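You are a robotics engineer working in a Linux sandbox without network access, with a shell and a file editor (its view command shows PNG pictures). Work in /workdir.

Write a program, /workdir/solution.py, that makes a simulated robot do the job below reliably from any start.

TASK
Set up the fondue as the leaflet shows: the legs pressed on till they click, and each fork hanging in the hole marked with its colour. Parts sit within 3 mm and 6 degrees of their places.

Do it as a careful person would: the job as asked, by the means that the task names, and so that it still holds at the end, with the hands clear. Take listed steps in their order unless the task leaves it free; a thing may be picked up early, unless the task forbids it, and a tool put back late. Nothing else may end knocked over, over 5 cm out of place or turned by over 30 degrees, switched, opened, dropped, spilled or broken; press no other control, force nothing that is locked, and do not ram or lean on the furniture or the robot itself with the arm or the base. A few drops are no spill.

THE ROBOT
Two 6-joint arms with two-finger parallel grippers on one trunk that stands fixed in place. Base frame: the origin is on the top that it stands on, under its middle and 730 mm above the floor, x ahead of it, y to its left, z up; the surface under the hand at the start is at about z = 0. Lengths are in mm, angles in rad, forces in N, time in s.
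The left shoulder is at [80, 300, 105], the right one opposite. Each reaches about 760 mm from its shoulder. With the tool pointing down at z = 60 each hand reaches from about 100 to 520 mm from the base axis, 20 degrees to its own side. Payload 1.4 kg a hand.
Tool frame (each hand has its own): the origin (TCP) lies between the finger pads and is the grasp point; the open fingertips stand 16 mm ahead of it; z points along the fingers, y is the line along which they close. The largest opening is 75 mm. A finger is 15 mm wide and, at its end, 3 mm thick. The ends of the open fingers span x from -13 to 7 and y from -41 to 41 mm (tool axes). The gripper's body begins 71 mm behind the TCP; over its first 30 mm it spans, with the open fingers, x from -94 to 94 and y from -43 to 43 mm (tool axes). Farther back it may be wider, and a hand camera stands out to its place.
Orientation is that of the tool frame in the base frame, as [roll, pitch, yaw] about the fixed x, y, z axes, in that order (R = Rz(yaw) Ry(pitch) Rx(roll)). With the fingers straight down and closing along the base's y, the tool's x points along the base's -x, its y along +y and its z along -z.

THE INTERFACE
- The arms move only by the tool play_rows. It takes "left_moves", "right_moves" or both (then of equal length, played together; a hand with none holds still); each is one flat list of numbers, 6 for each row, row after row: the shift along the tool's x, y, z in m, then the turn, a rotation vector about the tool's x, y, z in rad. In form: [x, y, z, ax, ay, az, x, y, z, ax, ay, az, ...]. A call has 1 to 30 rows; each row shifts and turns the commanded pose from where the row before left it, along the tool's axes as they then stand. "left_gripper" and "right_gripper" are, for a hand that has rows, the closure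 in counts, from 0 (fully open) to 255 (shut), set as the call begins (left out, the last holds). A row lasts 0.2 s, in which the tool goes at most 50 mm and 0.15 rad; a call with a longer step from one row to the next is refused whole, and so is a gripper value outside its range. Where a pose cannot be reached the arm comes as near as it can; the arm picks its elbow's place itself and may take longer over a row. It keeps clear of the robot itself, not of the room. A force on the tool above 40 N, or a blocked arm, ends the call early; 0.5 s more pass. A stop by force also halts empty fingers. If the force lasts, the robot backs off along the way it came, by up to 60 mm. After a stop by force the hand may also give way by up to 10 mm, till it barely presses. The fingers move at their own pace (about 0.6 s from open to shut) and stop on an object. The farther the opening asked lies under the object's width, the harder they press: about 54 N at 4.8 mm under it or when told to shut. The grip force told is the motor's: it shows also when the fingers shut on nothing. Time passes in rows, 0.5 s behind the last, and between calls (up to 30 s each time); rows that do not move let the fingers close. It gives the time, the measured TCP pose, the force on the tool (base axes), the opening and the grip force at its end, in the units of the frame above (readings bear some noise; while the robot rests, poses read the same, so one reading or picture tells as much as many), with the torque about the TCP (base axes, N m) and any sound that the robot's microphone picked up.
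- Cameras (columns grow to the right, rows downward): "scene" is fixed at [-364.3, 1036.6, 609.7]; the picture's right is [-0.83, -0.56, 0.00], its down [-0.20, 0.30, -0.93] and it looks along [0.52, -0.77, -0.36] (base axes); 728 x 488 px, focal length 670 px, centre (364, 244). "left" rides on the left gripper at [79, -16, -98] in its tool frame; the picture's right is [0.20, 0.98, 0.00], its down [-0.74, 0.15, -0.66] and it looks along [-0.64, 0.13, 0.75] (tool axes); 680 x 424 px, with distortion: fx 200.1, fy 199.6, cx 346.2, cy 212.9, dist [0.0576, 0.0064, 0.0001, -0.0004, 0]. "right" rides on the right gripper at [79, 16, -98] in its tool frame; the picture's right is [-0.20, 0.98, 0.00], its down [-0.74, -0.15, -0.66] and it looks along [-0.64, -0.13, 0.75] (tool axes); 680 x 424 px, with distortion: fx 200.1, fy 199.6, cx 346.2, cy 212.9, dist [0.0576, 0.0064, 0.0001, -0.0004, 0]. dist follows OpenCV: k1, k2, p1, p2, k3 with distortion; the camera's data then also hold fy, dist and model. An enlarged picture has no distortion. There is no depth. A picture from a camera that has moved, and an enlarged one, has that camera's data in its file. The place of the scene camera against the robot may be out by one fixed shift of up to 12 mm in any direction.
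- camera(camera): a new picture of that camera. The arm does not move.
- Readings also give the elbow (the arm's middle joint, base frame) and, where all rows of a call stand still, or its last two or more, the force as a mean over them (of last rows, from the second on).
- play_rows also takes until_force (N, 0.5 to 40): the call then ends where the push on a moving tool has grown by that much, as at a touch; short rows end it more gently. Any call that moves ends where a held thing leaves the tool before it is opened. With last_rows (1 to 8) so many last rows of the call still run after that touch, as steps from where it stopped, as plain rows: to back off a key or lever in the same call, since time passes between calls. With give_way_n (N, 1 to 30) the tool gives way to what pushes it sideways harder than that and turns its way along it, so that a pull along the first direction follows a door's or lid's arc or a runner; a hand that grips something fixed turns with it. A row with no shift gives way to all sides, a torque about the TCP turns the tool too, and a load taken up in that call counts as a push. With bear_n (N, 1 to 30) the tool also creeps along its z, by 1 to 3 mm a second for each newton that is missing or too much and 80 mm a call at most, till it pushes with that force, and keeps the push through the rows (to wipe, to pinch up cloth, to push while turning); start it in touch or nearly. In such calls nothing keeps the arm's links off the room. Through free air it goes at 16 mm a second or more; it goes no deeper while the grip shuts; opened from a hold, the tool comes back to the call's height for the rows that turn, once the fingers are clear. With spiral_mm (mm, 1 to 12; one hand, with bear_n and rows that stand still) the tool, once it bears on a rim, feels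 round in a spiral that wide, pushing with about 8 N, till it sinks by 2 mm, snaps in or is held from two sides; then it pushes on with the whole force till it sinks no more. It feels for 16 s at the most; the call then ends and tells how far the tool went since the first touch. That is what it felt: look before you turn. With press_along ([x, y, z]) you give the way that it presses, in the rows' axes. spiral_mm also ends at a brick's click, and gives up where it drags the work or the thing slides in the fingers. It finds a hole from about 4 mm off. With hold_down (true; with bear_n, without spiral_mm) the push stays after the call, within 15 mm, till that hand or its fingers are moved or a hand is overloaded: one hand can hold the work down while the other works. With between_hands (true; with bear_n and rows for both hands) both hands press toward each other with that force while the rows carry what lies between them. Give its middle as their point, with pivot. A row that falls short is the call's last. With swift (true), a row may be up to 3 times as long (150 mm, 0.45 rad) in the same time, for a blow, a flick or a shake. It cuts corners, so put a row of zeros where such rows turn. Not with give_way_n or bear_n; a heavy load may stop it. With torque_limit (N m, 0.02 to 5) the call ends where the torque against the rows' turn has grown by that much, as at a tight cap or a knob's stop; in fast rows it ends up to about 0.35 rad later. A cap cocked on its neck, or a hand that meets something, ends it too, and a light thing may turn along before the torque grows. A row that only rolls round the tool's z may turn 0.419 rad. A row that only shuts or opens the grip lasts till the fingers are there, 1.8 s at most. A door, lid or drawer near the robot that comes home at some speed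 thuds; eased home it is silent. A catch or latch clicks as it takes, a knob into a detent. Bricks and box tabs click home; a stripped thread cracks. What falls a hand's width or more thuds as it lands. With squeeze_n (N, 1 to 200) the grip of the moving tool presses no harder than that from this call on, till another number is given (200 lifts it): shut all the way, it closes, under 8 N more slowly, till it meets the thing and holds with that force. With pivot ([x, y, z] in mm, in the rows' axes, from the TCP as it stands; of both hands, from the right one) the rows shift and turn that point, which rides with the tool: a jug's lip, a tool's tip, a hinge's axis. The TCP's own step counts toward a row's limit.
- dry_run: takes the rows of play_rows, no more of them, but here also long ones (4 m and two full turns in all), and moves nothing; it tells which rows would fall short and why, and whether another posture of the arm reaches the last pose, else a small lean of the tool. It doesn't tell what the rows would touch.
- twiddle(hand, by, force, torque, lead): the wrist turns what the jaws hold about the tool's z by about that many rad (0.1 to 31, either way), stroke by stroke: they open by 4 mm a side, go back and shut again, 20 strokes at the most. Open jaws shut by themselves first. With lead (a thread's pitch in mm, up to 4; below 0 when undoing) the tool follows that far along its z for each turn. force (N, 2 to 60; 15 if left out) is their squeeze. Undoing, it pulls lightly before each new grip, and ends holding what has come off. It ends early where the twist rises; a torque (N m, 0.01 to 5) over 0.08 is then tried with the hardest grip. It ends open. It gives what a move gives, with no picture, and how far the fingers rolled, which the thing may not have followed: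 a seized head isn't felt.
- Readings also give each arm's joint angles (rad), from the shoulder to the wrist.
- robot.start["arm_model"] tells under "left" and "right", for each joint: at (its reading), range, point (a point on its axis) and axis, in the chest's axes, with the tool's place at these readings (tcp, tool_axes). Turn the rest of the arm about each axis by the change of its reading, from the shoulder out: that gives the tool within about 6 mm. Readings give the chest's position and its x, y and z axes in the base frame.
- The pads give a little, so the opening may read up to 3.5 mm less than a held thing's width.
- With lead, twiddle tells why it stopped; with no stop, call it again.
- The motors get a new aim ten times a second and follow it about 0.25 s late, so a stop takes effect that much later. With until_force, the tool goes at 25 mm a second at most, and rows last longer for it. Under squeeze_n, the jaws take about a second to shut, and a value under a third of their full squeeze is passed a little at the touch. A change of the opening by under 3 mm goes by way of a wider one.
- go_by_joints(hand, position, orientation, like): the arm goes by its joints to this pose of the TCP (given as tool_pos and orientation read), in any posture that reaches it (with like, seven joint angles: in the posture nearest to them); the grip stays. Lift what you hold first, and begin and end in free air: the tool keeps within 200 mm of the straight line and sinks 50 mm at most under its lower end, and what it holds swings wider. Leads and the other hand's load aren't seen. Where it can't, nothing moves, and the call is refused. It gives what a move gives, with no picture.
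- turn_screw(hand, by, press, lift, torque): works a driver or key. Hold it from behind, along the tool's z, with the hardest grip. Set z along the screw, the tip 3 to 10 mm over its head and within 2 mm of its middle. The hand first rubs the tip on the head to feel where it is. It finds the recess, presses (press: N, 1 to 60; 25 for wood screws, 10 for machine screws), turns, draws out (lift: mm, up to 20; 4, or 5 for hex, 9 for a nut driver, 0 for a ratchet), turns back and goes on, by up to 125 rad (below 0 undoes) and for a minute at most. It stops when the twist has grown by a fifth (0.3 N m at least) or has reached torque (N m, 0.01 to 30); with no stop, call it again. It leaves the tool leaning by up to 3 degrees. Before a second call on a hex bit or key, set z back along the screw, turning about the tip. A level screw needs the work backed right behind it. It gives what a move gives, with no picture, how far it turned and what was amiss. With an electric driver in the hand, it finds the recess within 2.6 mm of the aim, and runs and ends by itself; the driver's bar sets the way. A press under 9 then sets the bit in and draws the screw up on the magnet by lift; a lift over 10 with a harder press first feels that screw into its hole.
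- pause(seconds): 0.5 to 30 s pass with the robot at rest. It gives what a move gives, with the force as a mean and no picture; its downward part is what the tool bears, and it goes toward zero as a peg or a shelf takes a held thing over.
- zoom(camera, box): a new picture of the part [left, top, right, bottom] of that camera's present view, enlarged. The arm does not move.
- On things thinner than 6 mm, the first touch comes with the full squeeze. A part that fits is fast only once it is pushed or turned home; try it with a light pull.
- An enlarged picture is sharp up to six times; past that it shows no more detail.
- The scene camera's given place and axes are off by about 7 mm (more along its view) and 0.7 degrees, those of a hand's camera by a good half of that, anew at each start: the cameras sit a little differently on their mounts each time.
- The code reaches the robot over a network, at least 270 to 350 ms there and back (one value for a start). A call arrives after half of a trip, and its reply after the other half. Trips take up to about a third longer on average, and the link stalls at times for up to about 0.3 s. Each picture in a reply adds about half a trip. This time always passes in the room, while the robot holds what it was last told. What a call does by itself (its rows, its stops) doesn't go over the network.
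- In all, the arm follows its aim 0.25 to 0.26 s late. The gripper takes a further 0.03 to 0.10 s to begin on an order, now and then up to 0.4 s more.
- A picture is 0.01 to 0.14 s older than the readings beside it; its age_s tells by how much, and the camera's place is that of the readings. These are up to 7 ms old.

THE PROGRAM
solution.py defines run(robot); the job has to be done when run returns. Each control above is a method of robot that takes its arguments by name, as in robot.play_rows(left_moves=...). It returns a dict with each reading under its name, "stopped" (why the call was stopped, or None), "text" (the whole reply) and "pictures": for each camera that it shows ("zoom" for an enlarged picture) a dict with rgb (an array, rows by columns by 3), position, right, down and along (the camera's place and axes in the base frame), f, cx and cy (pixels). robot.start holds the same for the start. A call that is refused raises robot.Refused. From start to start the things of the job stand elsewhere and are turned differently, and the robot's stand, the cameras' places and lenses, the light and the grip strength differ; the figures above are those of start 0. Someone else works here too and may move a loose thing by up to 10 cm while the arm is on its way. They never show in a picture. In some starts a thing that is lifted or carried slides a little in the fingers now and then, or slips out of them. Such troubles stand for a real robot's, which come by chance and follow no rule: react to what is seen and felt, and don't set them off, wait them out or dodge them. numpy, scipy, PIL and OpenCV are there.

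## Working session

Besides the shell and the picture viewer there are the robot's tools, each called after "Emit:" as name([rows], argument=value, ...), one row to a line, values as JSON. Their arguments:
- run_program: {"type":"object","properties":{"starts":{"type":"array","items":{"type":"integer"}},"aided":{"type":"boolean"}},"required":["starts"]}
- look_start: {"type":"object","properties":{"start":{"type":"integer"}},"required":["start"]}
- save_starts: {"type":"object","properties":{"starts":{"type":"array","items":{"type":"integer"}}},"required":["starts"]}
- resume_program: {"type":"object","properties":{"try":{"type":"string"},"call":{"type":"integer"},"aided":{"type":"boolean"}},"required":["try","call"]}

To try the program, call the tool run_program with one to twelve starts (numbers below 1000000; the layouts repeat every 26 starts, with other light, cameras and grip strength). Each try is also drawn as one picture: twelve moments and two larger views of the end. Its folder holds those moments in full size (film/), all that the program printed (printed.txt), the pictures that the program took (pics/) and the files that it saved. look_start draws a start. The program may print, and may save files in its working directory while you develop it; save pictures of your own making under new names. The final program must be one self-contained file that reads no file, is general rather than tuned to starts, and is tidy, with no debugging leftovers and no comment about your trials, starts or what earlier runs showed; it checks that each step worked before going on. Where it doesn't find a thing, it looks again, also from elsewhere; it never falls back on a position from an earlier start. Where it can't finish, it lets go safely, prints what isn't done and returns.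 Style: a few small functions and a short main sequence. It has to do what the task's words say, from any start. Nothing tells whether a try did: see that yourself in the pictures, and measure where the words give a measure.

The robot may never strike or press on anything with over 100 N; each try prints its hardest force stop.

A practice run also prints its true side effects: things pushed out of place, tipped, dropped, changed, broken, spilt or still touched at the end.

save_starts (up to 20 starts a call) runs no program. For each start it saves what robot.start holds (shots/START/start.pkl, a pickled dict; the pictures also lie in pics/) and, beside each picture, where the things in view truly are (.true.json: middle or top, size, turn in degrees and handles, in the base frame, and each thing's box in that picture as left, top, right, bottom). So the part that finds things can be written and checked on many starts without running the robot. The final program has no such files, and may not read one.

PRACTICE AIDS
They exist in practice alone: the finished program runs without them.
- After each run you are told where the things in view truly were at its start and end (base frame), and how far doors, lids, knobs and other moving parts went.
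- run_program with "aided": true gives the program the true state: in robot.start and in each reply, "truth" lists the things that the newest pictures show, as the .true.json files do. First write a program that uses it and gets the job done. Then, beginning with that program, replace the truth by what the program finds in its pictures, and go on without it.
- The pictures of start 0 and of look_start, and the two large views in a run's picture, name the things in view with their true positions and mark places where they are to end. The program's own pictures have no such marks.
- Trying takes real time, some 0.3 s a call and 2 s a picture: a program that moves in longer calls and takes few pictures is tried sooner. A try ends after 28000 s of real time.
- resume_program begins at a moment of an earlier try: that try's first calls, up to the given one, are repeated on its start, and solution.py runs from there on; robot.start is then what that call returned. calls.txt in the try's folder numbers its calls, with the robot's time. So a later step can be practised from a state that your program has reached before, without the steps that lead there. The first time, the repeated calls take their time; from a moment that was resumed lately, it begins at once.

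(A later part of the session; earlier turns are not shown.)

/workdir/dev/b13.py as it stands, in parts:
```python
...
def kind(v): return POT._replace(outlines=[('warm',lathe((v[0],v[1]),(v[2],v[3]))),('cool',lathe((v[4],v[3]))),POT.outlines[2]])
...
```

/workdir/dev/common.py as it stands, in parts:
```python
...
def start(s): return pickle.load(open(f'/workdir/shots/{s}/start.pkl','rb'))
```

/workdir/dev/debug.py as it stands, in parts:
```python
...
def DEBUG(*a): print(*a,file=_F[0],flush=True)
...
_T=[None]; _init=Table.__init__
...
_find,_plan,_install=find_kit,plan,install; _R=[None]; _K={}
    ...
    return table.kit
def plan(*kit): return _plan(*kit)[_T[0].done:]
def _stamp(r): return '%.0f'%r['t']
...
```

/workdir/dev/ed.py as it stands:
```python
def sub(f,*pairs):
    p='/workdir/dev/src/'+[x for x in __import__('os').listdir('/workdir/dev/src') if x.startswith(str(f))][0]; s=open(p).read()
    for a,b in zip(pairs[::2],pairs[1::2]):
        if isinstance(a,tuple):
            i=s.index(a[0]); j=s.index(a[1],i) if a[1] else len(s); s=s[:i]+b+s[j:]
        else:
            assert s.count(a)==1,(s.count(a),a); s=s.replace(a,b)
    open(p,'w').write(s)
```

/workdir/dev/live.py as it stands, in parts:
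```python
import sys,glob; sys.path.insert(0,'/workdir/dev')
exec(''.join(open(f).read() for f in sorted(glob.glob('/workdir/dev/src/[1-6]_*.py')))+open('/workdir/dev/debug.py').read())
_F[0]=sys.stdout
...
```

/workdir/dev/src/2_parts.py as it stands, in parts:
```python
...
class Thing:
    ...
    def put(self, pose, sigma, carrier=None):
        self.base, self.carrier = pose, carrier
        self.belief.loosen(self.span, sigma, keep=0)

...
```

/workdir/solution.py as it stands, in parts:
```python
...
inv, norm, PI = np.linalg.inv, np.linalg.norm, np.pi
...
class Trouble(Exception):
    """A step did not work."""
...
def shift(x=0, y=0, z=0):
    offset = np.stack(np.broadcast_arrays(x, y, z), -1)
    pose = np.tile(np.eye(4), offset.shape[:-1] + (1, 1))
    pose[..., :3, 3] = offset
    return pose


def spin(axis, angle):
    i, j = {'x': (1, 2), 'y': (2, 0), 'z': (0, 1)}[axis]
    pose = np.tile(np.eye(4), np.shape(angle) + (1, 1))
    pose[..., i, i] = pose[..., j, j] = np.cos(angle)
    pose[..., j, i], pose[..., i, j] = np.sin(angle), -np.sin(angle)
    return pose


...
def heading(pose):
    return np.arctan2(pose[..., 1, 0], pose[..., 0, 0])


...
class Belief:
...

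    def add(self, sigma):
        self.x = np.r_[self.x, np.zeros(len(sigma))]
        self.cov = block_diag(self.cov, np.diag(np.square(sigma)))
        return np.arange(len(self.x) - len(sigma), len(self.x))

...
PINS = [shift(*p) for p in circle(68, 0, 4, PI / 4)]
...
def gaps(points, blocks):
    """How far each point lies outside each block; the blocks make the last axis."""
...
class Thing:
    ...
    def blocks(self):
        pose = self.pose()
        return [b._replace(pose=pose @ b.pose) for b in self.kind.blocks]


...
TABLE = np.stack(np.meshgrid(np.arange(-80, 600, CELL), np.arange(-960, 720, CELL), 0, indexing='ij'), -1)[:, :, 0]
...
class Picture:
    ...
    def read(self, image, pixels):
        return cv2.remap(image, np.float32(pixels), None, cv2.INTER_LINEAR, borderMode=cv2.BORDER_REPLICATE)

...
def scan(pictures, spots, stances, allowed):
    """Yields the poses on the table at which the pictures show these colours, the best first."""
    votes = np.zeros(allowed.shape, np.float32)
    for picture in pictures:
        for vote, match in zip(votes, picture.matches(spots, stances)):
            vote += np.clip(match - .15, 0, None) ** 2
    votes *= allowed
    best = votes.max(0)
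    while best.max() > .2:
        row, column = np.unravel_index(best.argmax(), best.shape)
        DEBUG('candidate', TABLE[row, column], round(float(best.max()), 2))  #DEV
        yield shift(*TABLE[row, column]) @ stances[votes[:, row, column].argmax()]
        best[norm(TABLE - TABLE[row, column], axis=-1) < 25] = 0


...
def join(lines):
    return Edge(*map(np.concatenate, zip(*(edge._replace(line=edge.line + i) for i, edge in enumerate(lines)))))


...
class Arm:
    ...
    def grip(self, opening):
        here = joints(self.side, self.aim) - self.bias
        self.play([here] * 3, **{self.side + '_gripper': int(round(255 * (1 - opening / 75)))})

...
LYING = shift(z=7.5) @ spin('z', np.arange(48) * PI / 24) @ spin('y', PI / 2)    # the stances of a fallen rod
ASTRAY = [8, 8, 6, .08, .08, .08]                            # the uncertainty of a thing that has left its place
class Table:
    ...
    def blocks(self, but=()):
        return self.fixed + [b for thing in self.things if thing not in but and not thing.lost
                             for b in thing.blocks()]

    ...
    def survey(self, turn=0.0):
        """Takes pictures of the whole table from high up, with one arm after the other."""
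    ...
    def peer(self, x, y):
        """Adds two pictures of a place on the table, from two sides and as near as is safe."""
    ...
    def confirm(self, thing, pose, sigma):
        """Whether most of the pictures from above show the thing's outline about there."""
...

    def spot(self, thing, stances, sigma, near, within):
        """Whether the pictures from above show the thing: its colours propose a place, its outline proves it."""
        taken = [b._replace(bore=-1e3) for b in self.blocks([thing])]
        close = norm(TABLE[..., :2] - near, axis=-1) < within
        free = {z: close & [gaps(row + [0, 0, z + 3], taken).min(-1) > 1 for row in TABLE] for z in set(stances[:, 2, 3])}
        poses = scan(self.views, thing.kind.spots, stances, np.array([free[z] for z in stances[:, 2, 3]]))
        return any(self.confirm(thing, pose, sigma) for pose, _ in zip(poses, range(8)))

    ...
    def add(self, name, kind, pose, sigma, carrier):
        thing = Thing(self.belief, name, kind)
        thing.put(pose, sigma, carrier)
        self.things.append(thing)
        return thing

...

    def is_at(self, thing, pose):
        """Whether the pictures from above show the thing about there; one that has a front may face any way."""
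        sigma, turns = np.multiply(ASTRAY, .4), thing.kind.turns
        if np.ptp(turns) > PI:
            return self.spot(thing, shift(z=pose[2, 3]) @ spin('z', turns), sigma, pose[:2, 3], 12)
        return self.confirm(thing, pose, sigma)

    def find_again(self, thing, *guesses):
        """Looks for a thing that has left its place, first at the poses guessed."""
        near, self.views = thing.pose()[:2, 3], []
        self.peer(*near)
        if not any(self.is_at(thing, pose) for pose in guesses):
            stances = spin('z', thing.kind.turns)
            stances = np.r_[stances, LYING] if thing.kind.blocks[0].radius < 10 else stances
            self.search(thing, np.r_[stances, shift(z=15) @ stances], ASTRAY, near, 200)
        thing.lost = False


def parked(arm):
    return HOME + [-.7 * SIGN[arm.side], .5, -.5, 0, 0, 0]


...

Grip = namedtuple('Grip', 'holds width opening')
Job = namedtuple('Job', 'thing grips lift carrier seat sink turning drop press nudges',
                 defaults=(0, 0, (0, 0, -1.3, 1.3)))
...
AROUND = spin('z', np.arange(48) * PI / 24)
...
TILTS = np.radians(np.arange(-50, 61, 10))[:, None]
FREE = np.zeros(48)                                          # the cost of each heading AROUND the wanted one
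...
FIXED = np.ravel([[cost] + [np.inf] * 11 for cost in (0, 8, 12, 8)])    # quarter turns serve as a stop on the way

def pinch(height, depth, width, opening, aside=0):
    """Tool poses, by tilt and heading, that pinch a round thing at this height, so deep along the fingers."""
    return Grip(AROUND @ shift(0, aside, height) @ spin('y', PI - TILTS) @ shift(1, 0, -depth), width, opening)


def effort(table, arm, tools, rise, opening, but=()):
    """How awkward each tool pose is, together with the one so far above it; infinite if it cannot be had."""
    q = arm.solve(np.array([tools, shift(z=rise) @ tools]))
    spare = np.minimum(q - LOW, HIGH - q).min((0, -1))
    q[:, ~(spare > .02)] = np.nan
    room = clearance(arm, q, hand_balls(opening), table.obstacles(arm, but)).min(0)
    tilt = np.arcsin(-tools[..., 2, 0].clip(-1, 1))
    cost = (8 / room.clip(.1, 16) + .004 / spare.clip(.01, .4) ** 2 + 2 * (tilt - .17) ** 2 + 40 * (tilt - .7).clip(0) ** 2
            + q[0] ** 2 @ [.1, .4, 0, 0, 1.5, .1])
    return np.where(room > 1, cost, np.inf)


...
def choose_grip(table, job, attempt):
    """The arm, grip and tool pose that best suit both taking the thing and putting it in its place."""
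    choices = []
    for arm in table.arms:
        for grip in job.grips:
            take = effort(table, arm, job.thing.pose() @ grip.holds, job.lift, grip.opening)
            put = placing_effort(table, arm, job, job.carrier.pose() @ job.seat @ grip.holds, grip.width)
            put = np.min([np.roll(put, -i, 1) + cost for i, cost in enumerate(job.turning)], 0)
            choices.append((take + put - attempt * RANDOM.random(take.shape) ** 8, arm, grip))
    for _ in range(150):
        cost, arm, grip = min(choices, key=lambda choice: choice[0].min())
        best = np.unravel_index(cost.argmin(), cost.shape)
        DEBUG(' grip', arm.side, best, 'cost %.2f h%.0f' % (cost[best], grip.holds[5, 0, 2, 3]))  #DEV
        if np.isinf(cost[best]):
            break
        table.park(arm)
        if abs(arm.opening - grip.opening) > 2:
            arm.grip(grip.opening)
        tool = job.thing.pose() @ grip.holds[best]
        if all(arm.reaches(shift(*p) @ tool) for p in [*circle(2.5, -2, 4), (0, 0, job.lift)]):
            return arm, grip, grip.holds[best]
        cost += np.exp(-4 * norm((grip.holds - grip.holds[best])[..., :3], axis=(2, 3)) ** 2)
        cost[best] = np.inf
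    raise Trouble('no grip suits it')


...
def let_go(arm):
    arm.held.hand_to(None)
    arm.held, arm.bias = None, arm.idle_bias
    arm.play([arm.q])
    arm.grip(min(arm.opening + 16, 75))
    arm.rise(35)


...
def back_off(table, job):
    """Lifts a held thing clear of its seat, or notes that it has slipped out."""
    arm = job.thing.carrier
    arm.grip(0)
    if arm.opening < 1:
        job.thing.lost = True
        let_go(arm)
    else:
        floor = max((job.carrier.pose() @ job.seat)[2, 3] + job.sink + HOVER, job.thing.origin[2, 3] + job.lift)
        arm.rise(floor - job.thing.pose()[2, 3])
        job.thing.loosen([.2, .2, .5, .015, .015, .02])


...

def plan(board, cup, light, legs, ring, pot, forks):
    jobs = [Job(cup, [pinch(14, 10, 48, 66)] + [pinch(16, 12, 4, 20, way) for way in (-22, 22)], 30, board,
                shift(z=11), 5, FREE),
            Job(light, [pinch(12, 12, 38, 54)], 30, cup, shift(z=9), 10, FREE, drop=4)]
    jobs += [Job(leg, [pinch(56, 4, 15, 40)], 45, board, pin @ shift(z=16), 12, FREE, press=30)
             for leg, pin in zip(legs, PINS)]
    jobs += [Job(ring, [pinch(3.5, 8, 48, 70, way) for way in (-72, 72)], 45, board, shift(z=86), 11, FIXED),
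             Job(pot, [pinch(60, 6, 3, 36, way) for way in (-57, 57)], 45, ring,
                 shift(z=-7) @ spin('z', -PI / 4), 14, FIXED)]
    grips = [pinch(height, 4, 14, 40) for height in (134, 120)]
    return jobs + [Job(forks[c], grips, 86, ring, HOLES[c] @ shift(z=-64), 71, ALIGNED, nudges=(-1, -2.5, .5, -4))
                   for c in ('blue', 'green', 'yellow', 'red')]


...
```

```bash
cd /workdir/dev; cp -r src src_029; cat > e.py <<'E'
from ed import sub
sub(3,"    votes = np.zeros(allowed.shape, np.float32)\n","    votes = np.zeros((len(stances), *TABLE.shape[:2]), np.float32)\n")
sub(5,("    def spot(self","    def add(self"),'''    def spot(self, thing, stances, sigma, near, within, free=True):
        """Whether the pictures from above show the thing: its colours propose a place, its outline proves it."""
        poses = scan(self.views, thing.kind.spots, stances, free & (norm(TABLE[..., :2] - near, axis=-1) < within))
        return any(self.confirm(thing, pose, sigma) for pose, _ in zip(poses, range(8)))

    def search(self, thing, stances, sigma, near, within):
        """Spots the thing where nothing else stands, if need be in new pictures and farther off."""
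        taken = [b._replace(bore=-1e3) for b in self.blocks([thing])]
        heights, levels = np.unique(stances[:, 2, 3], return_inverse=True)
        free = np.array([[gaps(row + [0, 0, z + 3], taken).min(-1) > 1 for row in TABLE] for z in heights])[levels]
        for turn in (.2, -.2, None):
            if self.spot(thing, stances, sigma, near, within, free):
                return
            if turn:
                self.survey(turn)
                for way in (-1, 1):
                    self.peer(near[0], near[1] + way * min(within / 2, 330))
                within += 250
        raise Trouble(f'the {thing.name} is nowhere to be seen')

''',("    def is_at(self","def parked"),'''    def find_again(self, thing, *guesses):
        """Looks for a thing that has left its place: near the poses guessed, then standing or lying anywhere."""
        near, self.views, upright = thing.pose()[:2, 3], [], spin('z', thing.kind.turns)
        self.peer(*near)
        if not any(self.spot(thing, shift(z=pose[2, 3]) @ spin('z', heading(pose)) @ upright, ASTRAY, pose[:2, 3], 30)
                   for pose in guesses):
            stances = np.r_[upright, LYING] if thing.kind.blocks[0].radius < 10 else upright
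            self.search(thing, np.r_[stances, shift(z=15) @ stances], ASTRAY, near, 200)
        thing.lost = False


''')
sub(6,"'holds width opening')","'holds width opening cost')",
("def pinch(","def effort"),'''def pinches(height, depth, width, opening, asides=(0,)):
    """Tool poses, by tilt and heading, that pinch a round thing at this height, so far ahead of the tool's centre.

    Pinches with the very tips are the last resort, for a thing that has fallen flat on the table.
    """
    return [Grip(AROUND @ shift(0, aside, height) @ spin('y', PI - TILTS) @ shift(1, 0, -ahead), width, opening, cost)
            for aside in asides for ahead, cost in [(depth, 0), (13.5, 30)][:1 + (depth < 10)]]


''',
"choices.append((take + put - attempt","choices.append((take + put + grip.cost - attempt",
"""        arm.grip(grip.opening)
        raise Trouble('the grip missed it')""","""        arm.grip(grip.opening)
        thing.lost = True
        raise Trouble('the grip missed it')""",
"""        job.thing.lost = True
        let_go(arm)
""","""        job.thing.lost = True
        job.thing.base = inv(arm.pose()) @ shift(*job.thing.pose()[:2, 3])
        let_go(arm)
""",
("def plan(","    return jobs + [Job(forks"),'''def plan(board, cup, light, legs, ring, pot, forks):
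    jobs = [Job(cup, pinches(14, 10, 48, 66) + pinches(16, 12, 4, 20, (-22, 22)), 30, board, shift(z=11), 5, FREE),
            Job(light, pinches(12, 12, 38, 54), 30, cup, shift(z=9), 10, FREE, drop=4)]
    jobs += [Job(leg, pinches(56, 4, 15, 40), 45, board, pin @ shift(z=16), 12, FREE, press=30)
             for leg, pin in zip(legs, PINS)]
    jobs += [Job(ring, pinches(3.5, 8, 48, 70, (-72, 72)), 45, board, shift(z=86), 11, FIXED),
             Job(pot, pinches(60, 6, 3, 36, (-57, 57)), 45, ring, shift(z=-7) @ spin('z', -PI / 4), 14, FIXED)]
    grips = pinches(134, 4, 14, 40) + pinches(120, 4, 14, 40)
''')
E
python3 e.py; cat >> debug.py <<'E'
_INJECT=[]; _check_hold=check_hold; _H={}
def check_hold(table,arm):
    import random
    k=table.done; _H[k]=_H.get(k,0)+1
    rnd=random.Random(str(_R[0].start['left_tool_pos'])+str(k))
    if k in _INJECT and rnd.random()<_INJECT[k] and _H[k]==rnd.choice([1,1,2,3]):
        DEBUG('INJECT drop',arm.held.name,_H[k],arm.held.pose()[:3,3]); print('injected drop',arm.held.name,_H[k]); arm.grip(arm.opening+9); arm.grip(0); raise Trouble('injected')
    return _check_hold(table,arm)
E
cat > build.py <<'E'
import glob,sys,re
src=''.join(open(f).read() for f in sorted(glob.glob('/workdir/dev/src/[1-6]_*.py')))
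if 'final' in sys.argv:
    out=''.join(l for l in src.splitlines(True) if not l.rstrip().endswith('#DEV'))
    open('/workdir/solution.py','w').write(re.sub(r'\n+(# -----)',r'\n\n\n\1',re.sub(r'\n{4,}','\n\n\n',out)))
else:
    n=[a for a in sys.argv[1:] if a.isdigit()]
    open('/workdir/solution.py','w').write(src+open('/workdir/dev/debug.py').read()+''.join(f'\n_INJECT={a}\n' if a[0]=='{' else f'\n_FROM={a!r}\n' for a in sys.argv if ':' in a)+(f'\ndef plan(*kit): return _plan(*kit)[_T[0].done:{n[0]}]\n' if n else ''))
E
cd ..; python3 dev/build.py final; python3 -c "import ast;ast.parse(open('solution.py').read())"; grep -n -E "DEBUG|REPORT|DEG|\.force\b|picture\.name" solution.py; wc -l solution.py; python3 -m pyflakes solution.py
```

```text
1240 solution.py
python3.13: No module named pyflakes
```

```bash
cd /workdir/dev; cat > e.py <<'E'
from ed import sub
sub(6,"job.thing.base = inv(arm.pose()) @ shift(*job.thing.pose()[:2, 3])","job.thing.put(shift(*job.thing.pose()[:2, 3]), ASTRAY)")
E
python3 e.py; cd ..; python3 dev/build.py final
```

```text
(no output)
```

Emit:
run_program(starts=[131,139,142,146,150,153])

```text
start 131: the program ran to its end; ended at 1493 s after 788 calls; force stops 0; side effects: none; picture: runs/030_start131/film.png
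truly, at the start (base frame, mm): fondue board middle [295.0, 105.0, 14.0], turned -91.0 degrees; burner cup middle [26.0, -124.0, 10.0], turned -97.0 degrees; tea light middle [348.0, -249.0, 8.0], turned 155.0 degrees; pot ring middle [348.0, 336.0, 18.0], turned -95.0 degrees; fondue pot middle [509.0, -251.0, 35.0], turned -40.0 degrees; fondue fork middle [206.0, -67.0, 89.0], turned -98.0 degrees; fondue fork middle [119.0, -55.0, 89.0], turned -98.0 degrees; fondue fork middle [250.0, -72.0, 89.0], turned -98.0 degrees; fondue fork middle [163.0, -61.0, 89.0], turned -98.0 degrees; fondue leg middle [155.0, 484.0, 53.0], turned -85.0 degrees; fondue leg middle [201.0, 487.0, 53.0], turned -85.0 degrees; fondue leg middle [247.0, 491.0, 53.0], turned -85.0 degrees; fondue leg middle [293.0, 495.0, 53.0], turned -85.0 degrees; ring rest middle [348.0, 336.0, 7.0], turned -95.0 degrees; sample sign middle [390.0, -495.0, 20.0], turned -90.0 degrees; leaflet middle [607.0, 133.0, 133.0], turned -95.0 degrees
truly, at the end (base frame, mm): fondue board middle [295.0, 105.0, 14.0], turned -91.0 degrees; pot ring middle [295.0, 106.0, 90.0], turned -91.0 degrees; fondue pot middle [324.0, 78.0, 114.0], turned -46.0 degrees; fondue fork middle [294.0, 24.0, 96.0], turned -91.0 degrees; fondue fork middle [377.0, 105.0, 96.0], turned -90.0 degrees; fondue fork middle [296.0, 187.0, 96.0], turned -91.0 degrees; fondue leg middle [344.0, 152.0, 57.0], turned -122.0 degrees; fondue leg middle [248.0, 154.0, 57.0], turned -132.0 degrees; fondue leg middle [246.0, 57.0, 57.0], turned -136.0 degrees; fondue leg middle [343.0, 56.0, 57.0], turned -128.0 degrees; light bulb middle [245.0, 605.0, 43.0], turned -90.0 degrees; peg board middle [224.0, 489.0, 10.0], turned 4.0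 degrees; lamp slat middle [404.0, 590.0, 71.0], turned 0.0 degrees; sample sign middle [390.0, -495.0, 20.0], turned -90.0 degrees; long trivet bar middle [170.0, -485.0, 9.0], turned 0.0 degrees; medium trivet bar middle [170.0, -440.0, 9.0], turned 0.0 degrees
leg: it does not go into its seat
leg: it does not go into its seat
ring: it does not go into its seat
The fondue is set up.

start 139: the program ran to its end; ended at 1334 s after 687 calls; force stops 0; side effects: none; picture: runs/030_start139/film.png
truly, at the start (base frame, mm): fondue board middle [259.0, 60.0, 14.0], turned -87.0 degrees; burner cup middle [-12.0, -89.0, 10.0], turned -17.0 degrees; tea light middle [456.0, -109.0, 8.0], turned -20.0 degrees; pot ring middle [240.0, 280.0, 18.0], turned -90.0 degrees; fondue pot middle [373.0, -293.0, 35.0], turned 100.0 degrees; fondue fork middle [297.0, -101.0, 89.0], turned -92.0 degrees; fondue fork middle [209.0, -98.0, 89.0], turned -92.0 degrees; fondue fork middle [341.0, -103.0, 89.0], turned -92.0 degrees; fondue fork middle [253.0, -100.0, 89.0], turned -92.0 degrees; fondue leg middle [145.0, 457.0, 53.0], turned -92.0 degrees; fondue leg middle [191.0, 455.0, 53.0], turned -92.0 degrees; fondue leg middle [237.0, 453.0, 53.0], turned -92.0 degrees; fondue leg middle [283.0, 452.0, 53.0], turned -92.0 degrees; ring rest middle [240.0, 280.0, 7.0], turned -90.0 degrees; fork holder middle [275.0, -100.0, 43.0], turned -2.0 degrees; lamp slat middle [404.0, 540.0, 71.0], turned 0.0 degrees
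truly, at the end (base frame, mm): fondue board middle [259.0, 61.0, 14.0], turned -87.0 degrees; pot ring middle [259.0, 61.0, 90.0], turned -87.0 degrees; fondue pot middle [289.0, 35.0, 114.0], turned -42.0 degrees; fondue fork middle [263.0, -20.0, 96.0], turned -85.0 degrees; fondue fork middle [340.0, 65.0, 96.0], turned -83.0 degrees; fondue fork middle [255.0, 141.0, 96.0], turned -87.0 degrees; fondue fork middle [178.0, 57.0, 96.0], turned -87.0 degrees; fondue leg middle [213.0, 10.0, 57.0], turned -156.0 degrees; fondue leg middle [309.0, 15.0, 57.0], turned -148.0 degrees; light bulb middle [245.0, 555.0, 43.0], turned -90.0 degrees; lamp slat middle [404.0, 540.0, 71.0], turned 0.0 degrees; lamp slat middle [404.0, 578.0, 71.0], turned 0.0 degrees; bulb block middle [245.0, 555.0, 11.0], turned -90.0 degrees; peg board middle [214.0, 454.0, 10.0], turned -2.0 degrees; lamp slat middle [404.0, 616.0, 71.0], turned 0.0 degrees; medium trivet bar middle [170.0, -490.0, 9.0], turned 0.0 degrees
green fork: it does not go into its seat
green fork: it does not go into its seat
The fondue is set up.

start 142: the program ran to its end; ended at 1339 s after 717 calls; force stops 0; side effects: none; picture: runs/030_start142/film.png
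truly, at the start (base frame, mm): fondue board middle [257.0, 114.0, 14.0], turned -89.0 degrees; burner cup middle [318.0, -305.0, 10.0], turned -37.0 degrees; tea light middle [8.0, -130.0, 8.0], turned 89.0 degrees; pot ring middle [244.0, 329.0, 18.0], turned -91.0 degrees; fondue pot middle [327.0, -170.0, 35.0], turned 4.0 degrees; fondue fork middle [306.0, -48.0, 89.0], turned -88.0 degrees; fondue fork middle [218.0, -51.0, 89.0], turned -88.0 degrees; fondue fork middle [350.0, -47.0, 89.0], turned -88.0 degrees; fondue fork middle [262.0, -49.0, 89.0], turned -88.0 degrees; fondue leg middle [140.0, 499.0, 53.0], turned -93.0 degrees; fondue leg middle [186.0, 497.0, 53.0], turned -93.0 degrees; fondue leg middle [232.0, 494.0, 53.0], turned -93.0 degrees; fondue leg middle [278.0, 492.0, 53.0], turned -93.0 degrees; ring rest middle [244.0, 329.0, 7.0], turned -91.0 degrees; sample sign middle [390.0, -495.0, 20.0], turned -90.0 degrees; leaflet middle [623.0, 172.0, 133.0], turned -90.0 degrees
truly, at the end (base frame, mm): fondue board middle [257.0, 114.0, 14.0], turned -89.0 degrees; pot ring middle [257.0, 114.0, 90.0], turned -89.0 degrees; fondue pot middle [288.0, 87.0, 114.0], turned -44.0 degrees; fondue fork middle [258.0, 33.0, 96.0], turned -89.0 degrees; fondue fork middle [339.0, 116.0, 96.0], turned -88.0 degrees; fondue fork middle [256.0, 196.0, 96.0], turned -92.0 degrees; fondue fork middle [177.0, 113.0, 96.0], turned -86.0 degrees; fondue leg middle [209.0, 65.0, 57.0], turned -151.0 degrees; fondue leg middle [306.0, 66.0, 57.0], turned -149.0 degrees; light bulb middle [245.0, 605.0, 43.0], turned -90.0 degrees; lamp slat middle [404.0, 590.0, 71.0], turned 0.0 degrees; sample sign middle [390.0, -495.0, 20.0], turned -90.0 degrees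; peg board middle [209.0, 496.0, 10.0], turned -3.0 degrees; long trivet bar middle [170.0, -485.0, 9.0], turned 0.0 degrees; medium trivet bar middle [170.0, -440.0, 9.0], turned 0.0 degrees; medium trivet bar middle [170.0, -530.0, 9.0], turned 0.0 degrees
blue fork: it does not go into its seat
The fondue is set up.

start 146: the program ran to its end; ended at 1376 s after 721 calls; force stops 0; side effects: none; picture: runs/030_start146/film.png
truly, at the start (base frame, mm): fondue board middle [288.0, 112.0, 14.0], turned -89.0 degrees; burner cup middle [113.0, -95.0, 10.0], turned 69.0 degrees; pot ring middle [283.0, 332.0, 18.0], turned -94.0 degrees; fondue pot middle [403.0, -225.0, 35.0], turned 94.0 degrees; fondue fork middle [304.0, -39.0, 89.0], turned -90.0 degrees; fondue fork middle [216.0, -39.0, 89.0], turned -90.0 degrees; fondue fork middle [348.0, -39.0, 89.0], turned -90.0 degrees; fondue fork middle [260.0, -39.0, 89.0], turned -90.0 degrees; fondue leg middle [259.0, 476.0, 53.0], turned -79.0 degrees; fondue leg middle [304.0, 485.0, 53.0], turned -79.0 degrees; fondue leg middle [349.0, 493.0, 53.0], turned -79.0 degrees; fondue leg middle [395.0, 502.0, 53.0], turned -79.0 degrees; light bulb middle [245.0, 605.0, 43.0], turned -90.0 degrees; bulb block middle [245.0, 605.0, 11.0], turned -90.0 degrees; locking plate middle [235.0, 725.0, 9.0], turned -90.0 degrees; peg board middle [327.0, 489.0, 10.0], turned 11.0 degrees
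truly, at the end (base frame, mm): fondue board middle [287.0, 112.0, 14.0], turned -89.0 degrees; burner cup middle [288.0, 111.0, 21.0], turned 118.0 degrees; pot ring middle [287.0, 112.0, 90.0], turned -90.0 degrees; fondue pot middle [317.0, 83.0, 114.0], turned -45.0 degrees; fondue fork middle [288.0, 31.0, 96.0], turned -87.0 degrees; fondue fork middle [369.0, 112.0, 96.0], turned -91.0 degrees; fondue fork middle [287.0, 192.0, 96.0], turned -90.0 degrees; fondue fork middle [206.0, 111.0, 96.0], turned -89.0 degrees; fondue leg middle [335.0, 160.0, 57.0], turned -128.0 degrees; fondue leg middle [238.0, 159.0, 57.0], turned -145.0 degrees; fondue leg middle [240.0, 63.0, 57.0], turned -128.0 degrees; fondue leg middle [336.0, 64.0, 57.0], turned -143.0 degrees; light bulb middle [245.0, 605.0, 43.0], turned -90.0 degrees; peg board middle [326.0, 489.0, 10.0], turned 11.0 degrees; lamp slat middle [404.0, 590.0, 71.0], turned 0.0 degrees; long trivet bar middle [170.0, -485.0, 9.0], turned 0.0 degrees
leg: it does not go into its seat
The fondue is set up.

start 150: the program ran to its end; ended at 1371 s after 700 calls; force stops 0; side effects: none; picture: runs/030_start150/film.png
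truly, at the start (base frame, mm): fondue board middle [286.0, 112.0, 14.0], turned -90.0 degrees; burner cup middle [414.0, -96.0, 10.0], turned 1.0 degrees; tea light middle [158.0, -217.0, 8.0], turned 134.0 degrees; pot ring middle [288.0, 330.0, 18.0], turned -88.0 degrees; fondue pot middle [346.0, -286.0, 35.0], turned -135.0 degrees; fondue fork middle [239.0, -38.0, 89.0], turned -89.0 degrees; fondue fork middle [151.0, -39.0, 89.0], turned -89.0 degrees; fondue fork middle [283.0, -38.0, 89.0], turned -89.0 degrees; fondue fork middle [195.0, -38.0, 89.0], turned -89.0 degrees; fondue leg middle [138.0, 529.0, 53.0], turned -91.0 degrees; fondue leg middle [184.0, 528.0, 53.0], turned -91.0 degrees; fondue leg middle [230.0, 527.0, 53.0], turned -91.0 degrees; fondue leg middle [276.0, 526.0, 53.0], turned -91.0 degrees; ring rest middle [288.0, 330.0, 7.0], turned -88.0 degrees; sample sign middle [390.0, -495.0, 20.0], turned -90.0 degrees; leaflet middle [584.0, 112.0, 133.0], turned -81.0 degrees
truly, at the end (base frame, mm): fondue board middle [286.0, 112.0, 14.0], turned -90.0 degrees; pot ring middle [286.0, 112.0, 90.0], turned -90.0 degrees; fondue pot middle [316.0, 85.0, 114.0], turned -43.0 degrees; fondue fork middle [286.0, 31.0, 96.0], turned -92.0 degrees; fondue fork middle [367.0, 112.0, 96.0], turned -89.0 degrees; fondue fork middle [287.0, 193.0, 96.0], turned -90.0 degrees; fondue fork middle [204.0, 112.0, 96.0], turned -86.0 degrees; fondue leg middle [238.0, 64.0, 57.0], turned -146.0 degrees; fondue leg middle [334.0, 64.0, 57.0], turned -136.0 degrees; light bulb middle [245.0, 605.0, 43.0], turned -90.0 degrees; lamp slat middle [404.0, 590.0, 71.0], turned 0.0 degrees; peg board middle [207.0, 528.0, 10.0], turned -1.0 degrees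; long trivet bar middle [170.0, -485.0, 9.0], turned 0.0 degrees; sample sign middle [390.0, -495.0, 20.0], turned -90.0 degrees; lamp slat middle [404.0, 628.0, 71.0], turned 0.0 degrees; medium trivet bar middle [170.0, -440.0, 9.0], turned 0.0 degrees
leg: it does not go into its seat
blue fork: it does not go into its seat
The fondue is set up.

start 153: the program ran to its end; ended at 1347 s after 747 calls; force stops 0; side effects: none; picture: runs/030_start153/film.png
truly, at the start (base frame, mm): fondue board middle [281.0, -197.0, 14.0], turned -92.0 degrees; burner cup middle [224.0, -474.0, 10.0], turned 158.0 degrees; tea light middle [209.0, -617.0, 8.0], turned -148.0 degrees; pot ring middle [282.0, 33.0, 18.0], turned -88.0 degrees; fondue pot middle [377.0, -535.0, 35.0], turned -91.0 degrees; fondue fork middle [374.0, -364.0, 89.0], turned -78.0 degrees; fondue fork middle [288.0, -382.0, 89.0], turned -78.0 degrees; fondue fork middle [417.0, -354.0, 89.0], turned -78.0 degrees; fondue fork middle [331.0, -373.0, 89.0], turned -78.0 degrees; fondue leg middle [184.0, 179.0, 53.0], turned -77.0 degrees; fondue leg middle [229.0, 189.0, 53.0], turned -77.0 degrees; fondue leg middle [274.0, 199.0, 53.0], turned -77.0 degrees; fondue leg middle [319.0, 209.0, 53.0], turned -77.0 degrees; lamp slat middle [404.0, 290.0, 71.0], turned 0.0 degrees; lamp slat middle [404.0, 328.0, 71.0], turned 0.0 degrees; lamp slat middle [404.0, 366.0, 71.0], turned 0.0 degrees
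truly, at the end (base frame, mm): fondue board middle [280.0, -198.0, 14.0], turned -93.0 degrees; pot ring middle [281.0, -198.0, 90.0], turned -93.0 degrees; fondue pot middle [309.0, -227.0, 114.0], turned -47.0 degrees; fondue fork middle [277.0, -279.0, 96.0], turned -93.0 degrees; fondue fork middle [361.0, -201.0, 96.0], turned -93.0 degrees; fondue fork middle [284.0, -117.0, 96.0], turned -25.0 degrees; fondue fork middle [199.0, -194.0, 96.0], turned -93.0 degrees; fondue leg middle [234.0, -147.0, 57.0], turned -139.0 degrees; fondue leg middle [326.0, -248.0, 57.0], turned -132.0 degrees; lamp slat middle [404.0, 480.0, 71.0], turned 0.0 degrees; lamp slat middle [404.0, 442.0, 71.0], turned 0.0 degrees; lamp slat middle [404.0, 404.0, 71.0], turned 0.0 degrees; lamp slat middle [404.0, 366.0, 71.0], turned 0.0 degrees; locking plate middle [235.0, 425.0, 9.0], turned -90.0 degrees; fork holder middle [353.0, -368.0, 43.0], turned 12.0 degrees; slat rack middle [372.0, 385.0, 15.0], turned 0.0 degrees
cup: stopped in row 8 (right hand): the held thing left the tool; the commanded pose is now the measured one
cup: it is not where it was
leg: it does not go into its seat
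leg: it does not go into its seat
leg: it does not go into its seat
The fondue is set up.
```

```bash
cd /workdir; cp solution.py dev/final_030.py; python3 dev/build.py "{0:.8,1:.8,6:.8,7:.8,11:1}"; tail -3 solution.py
```

```text
    return _check_hold(table,arm)

_INJECT={0:.8,1:.8,6:.8,7:.8,11:1}
```

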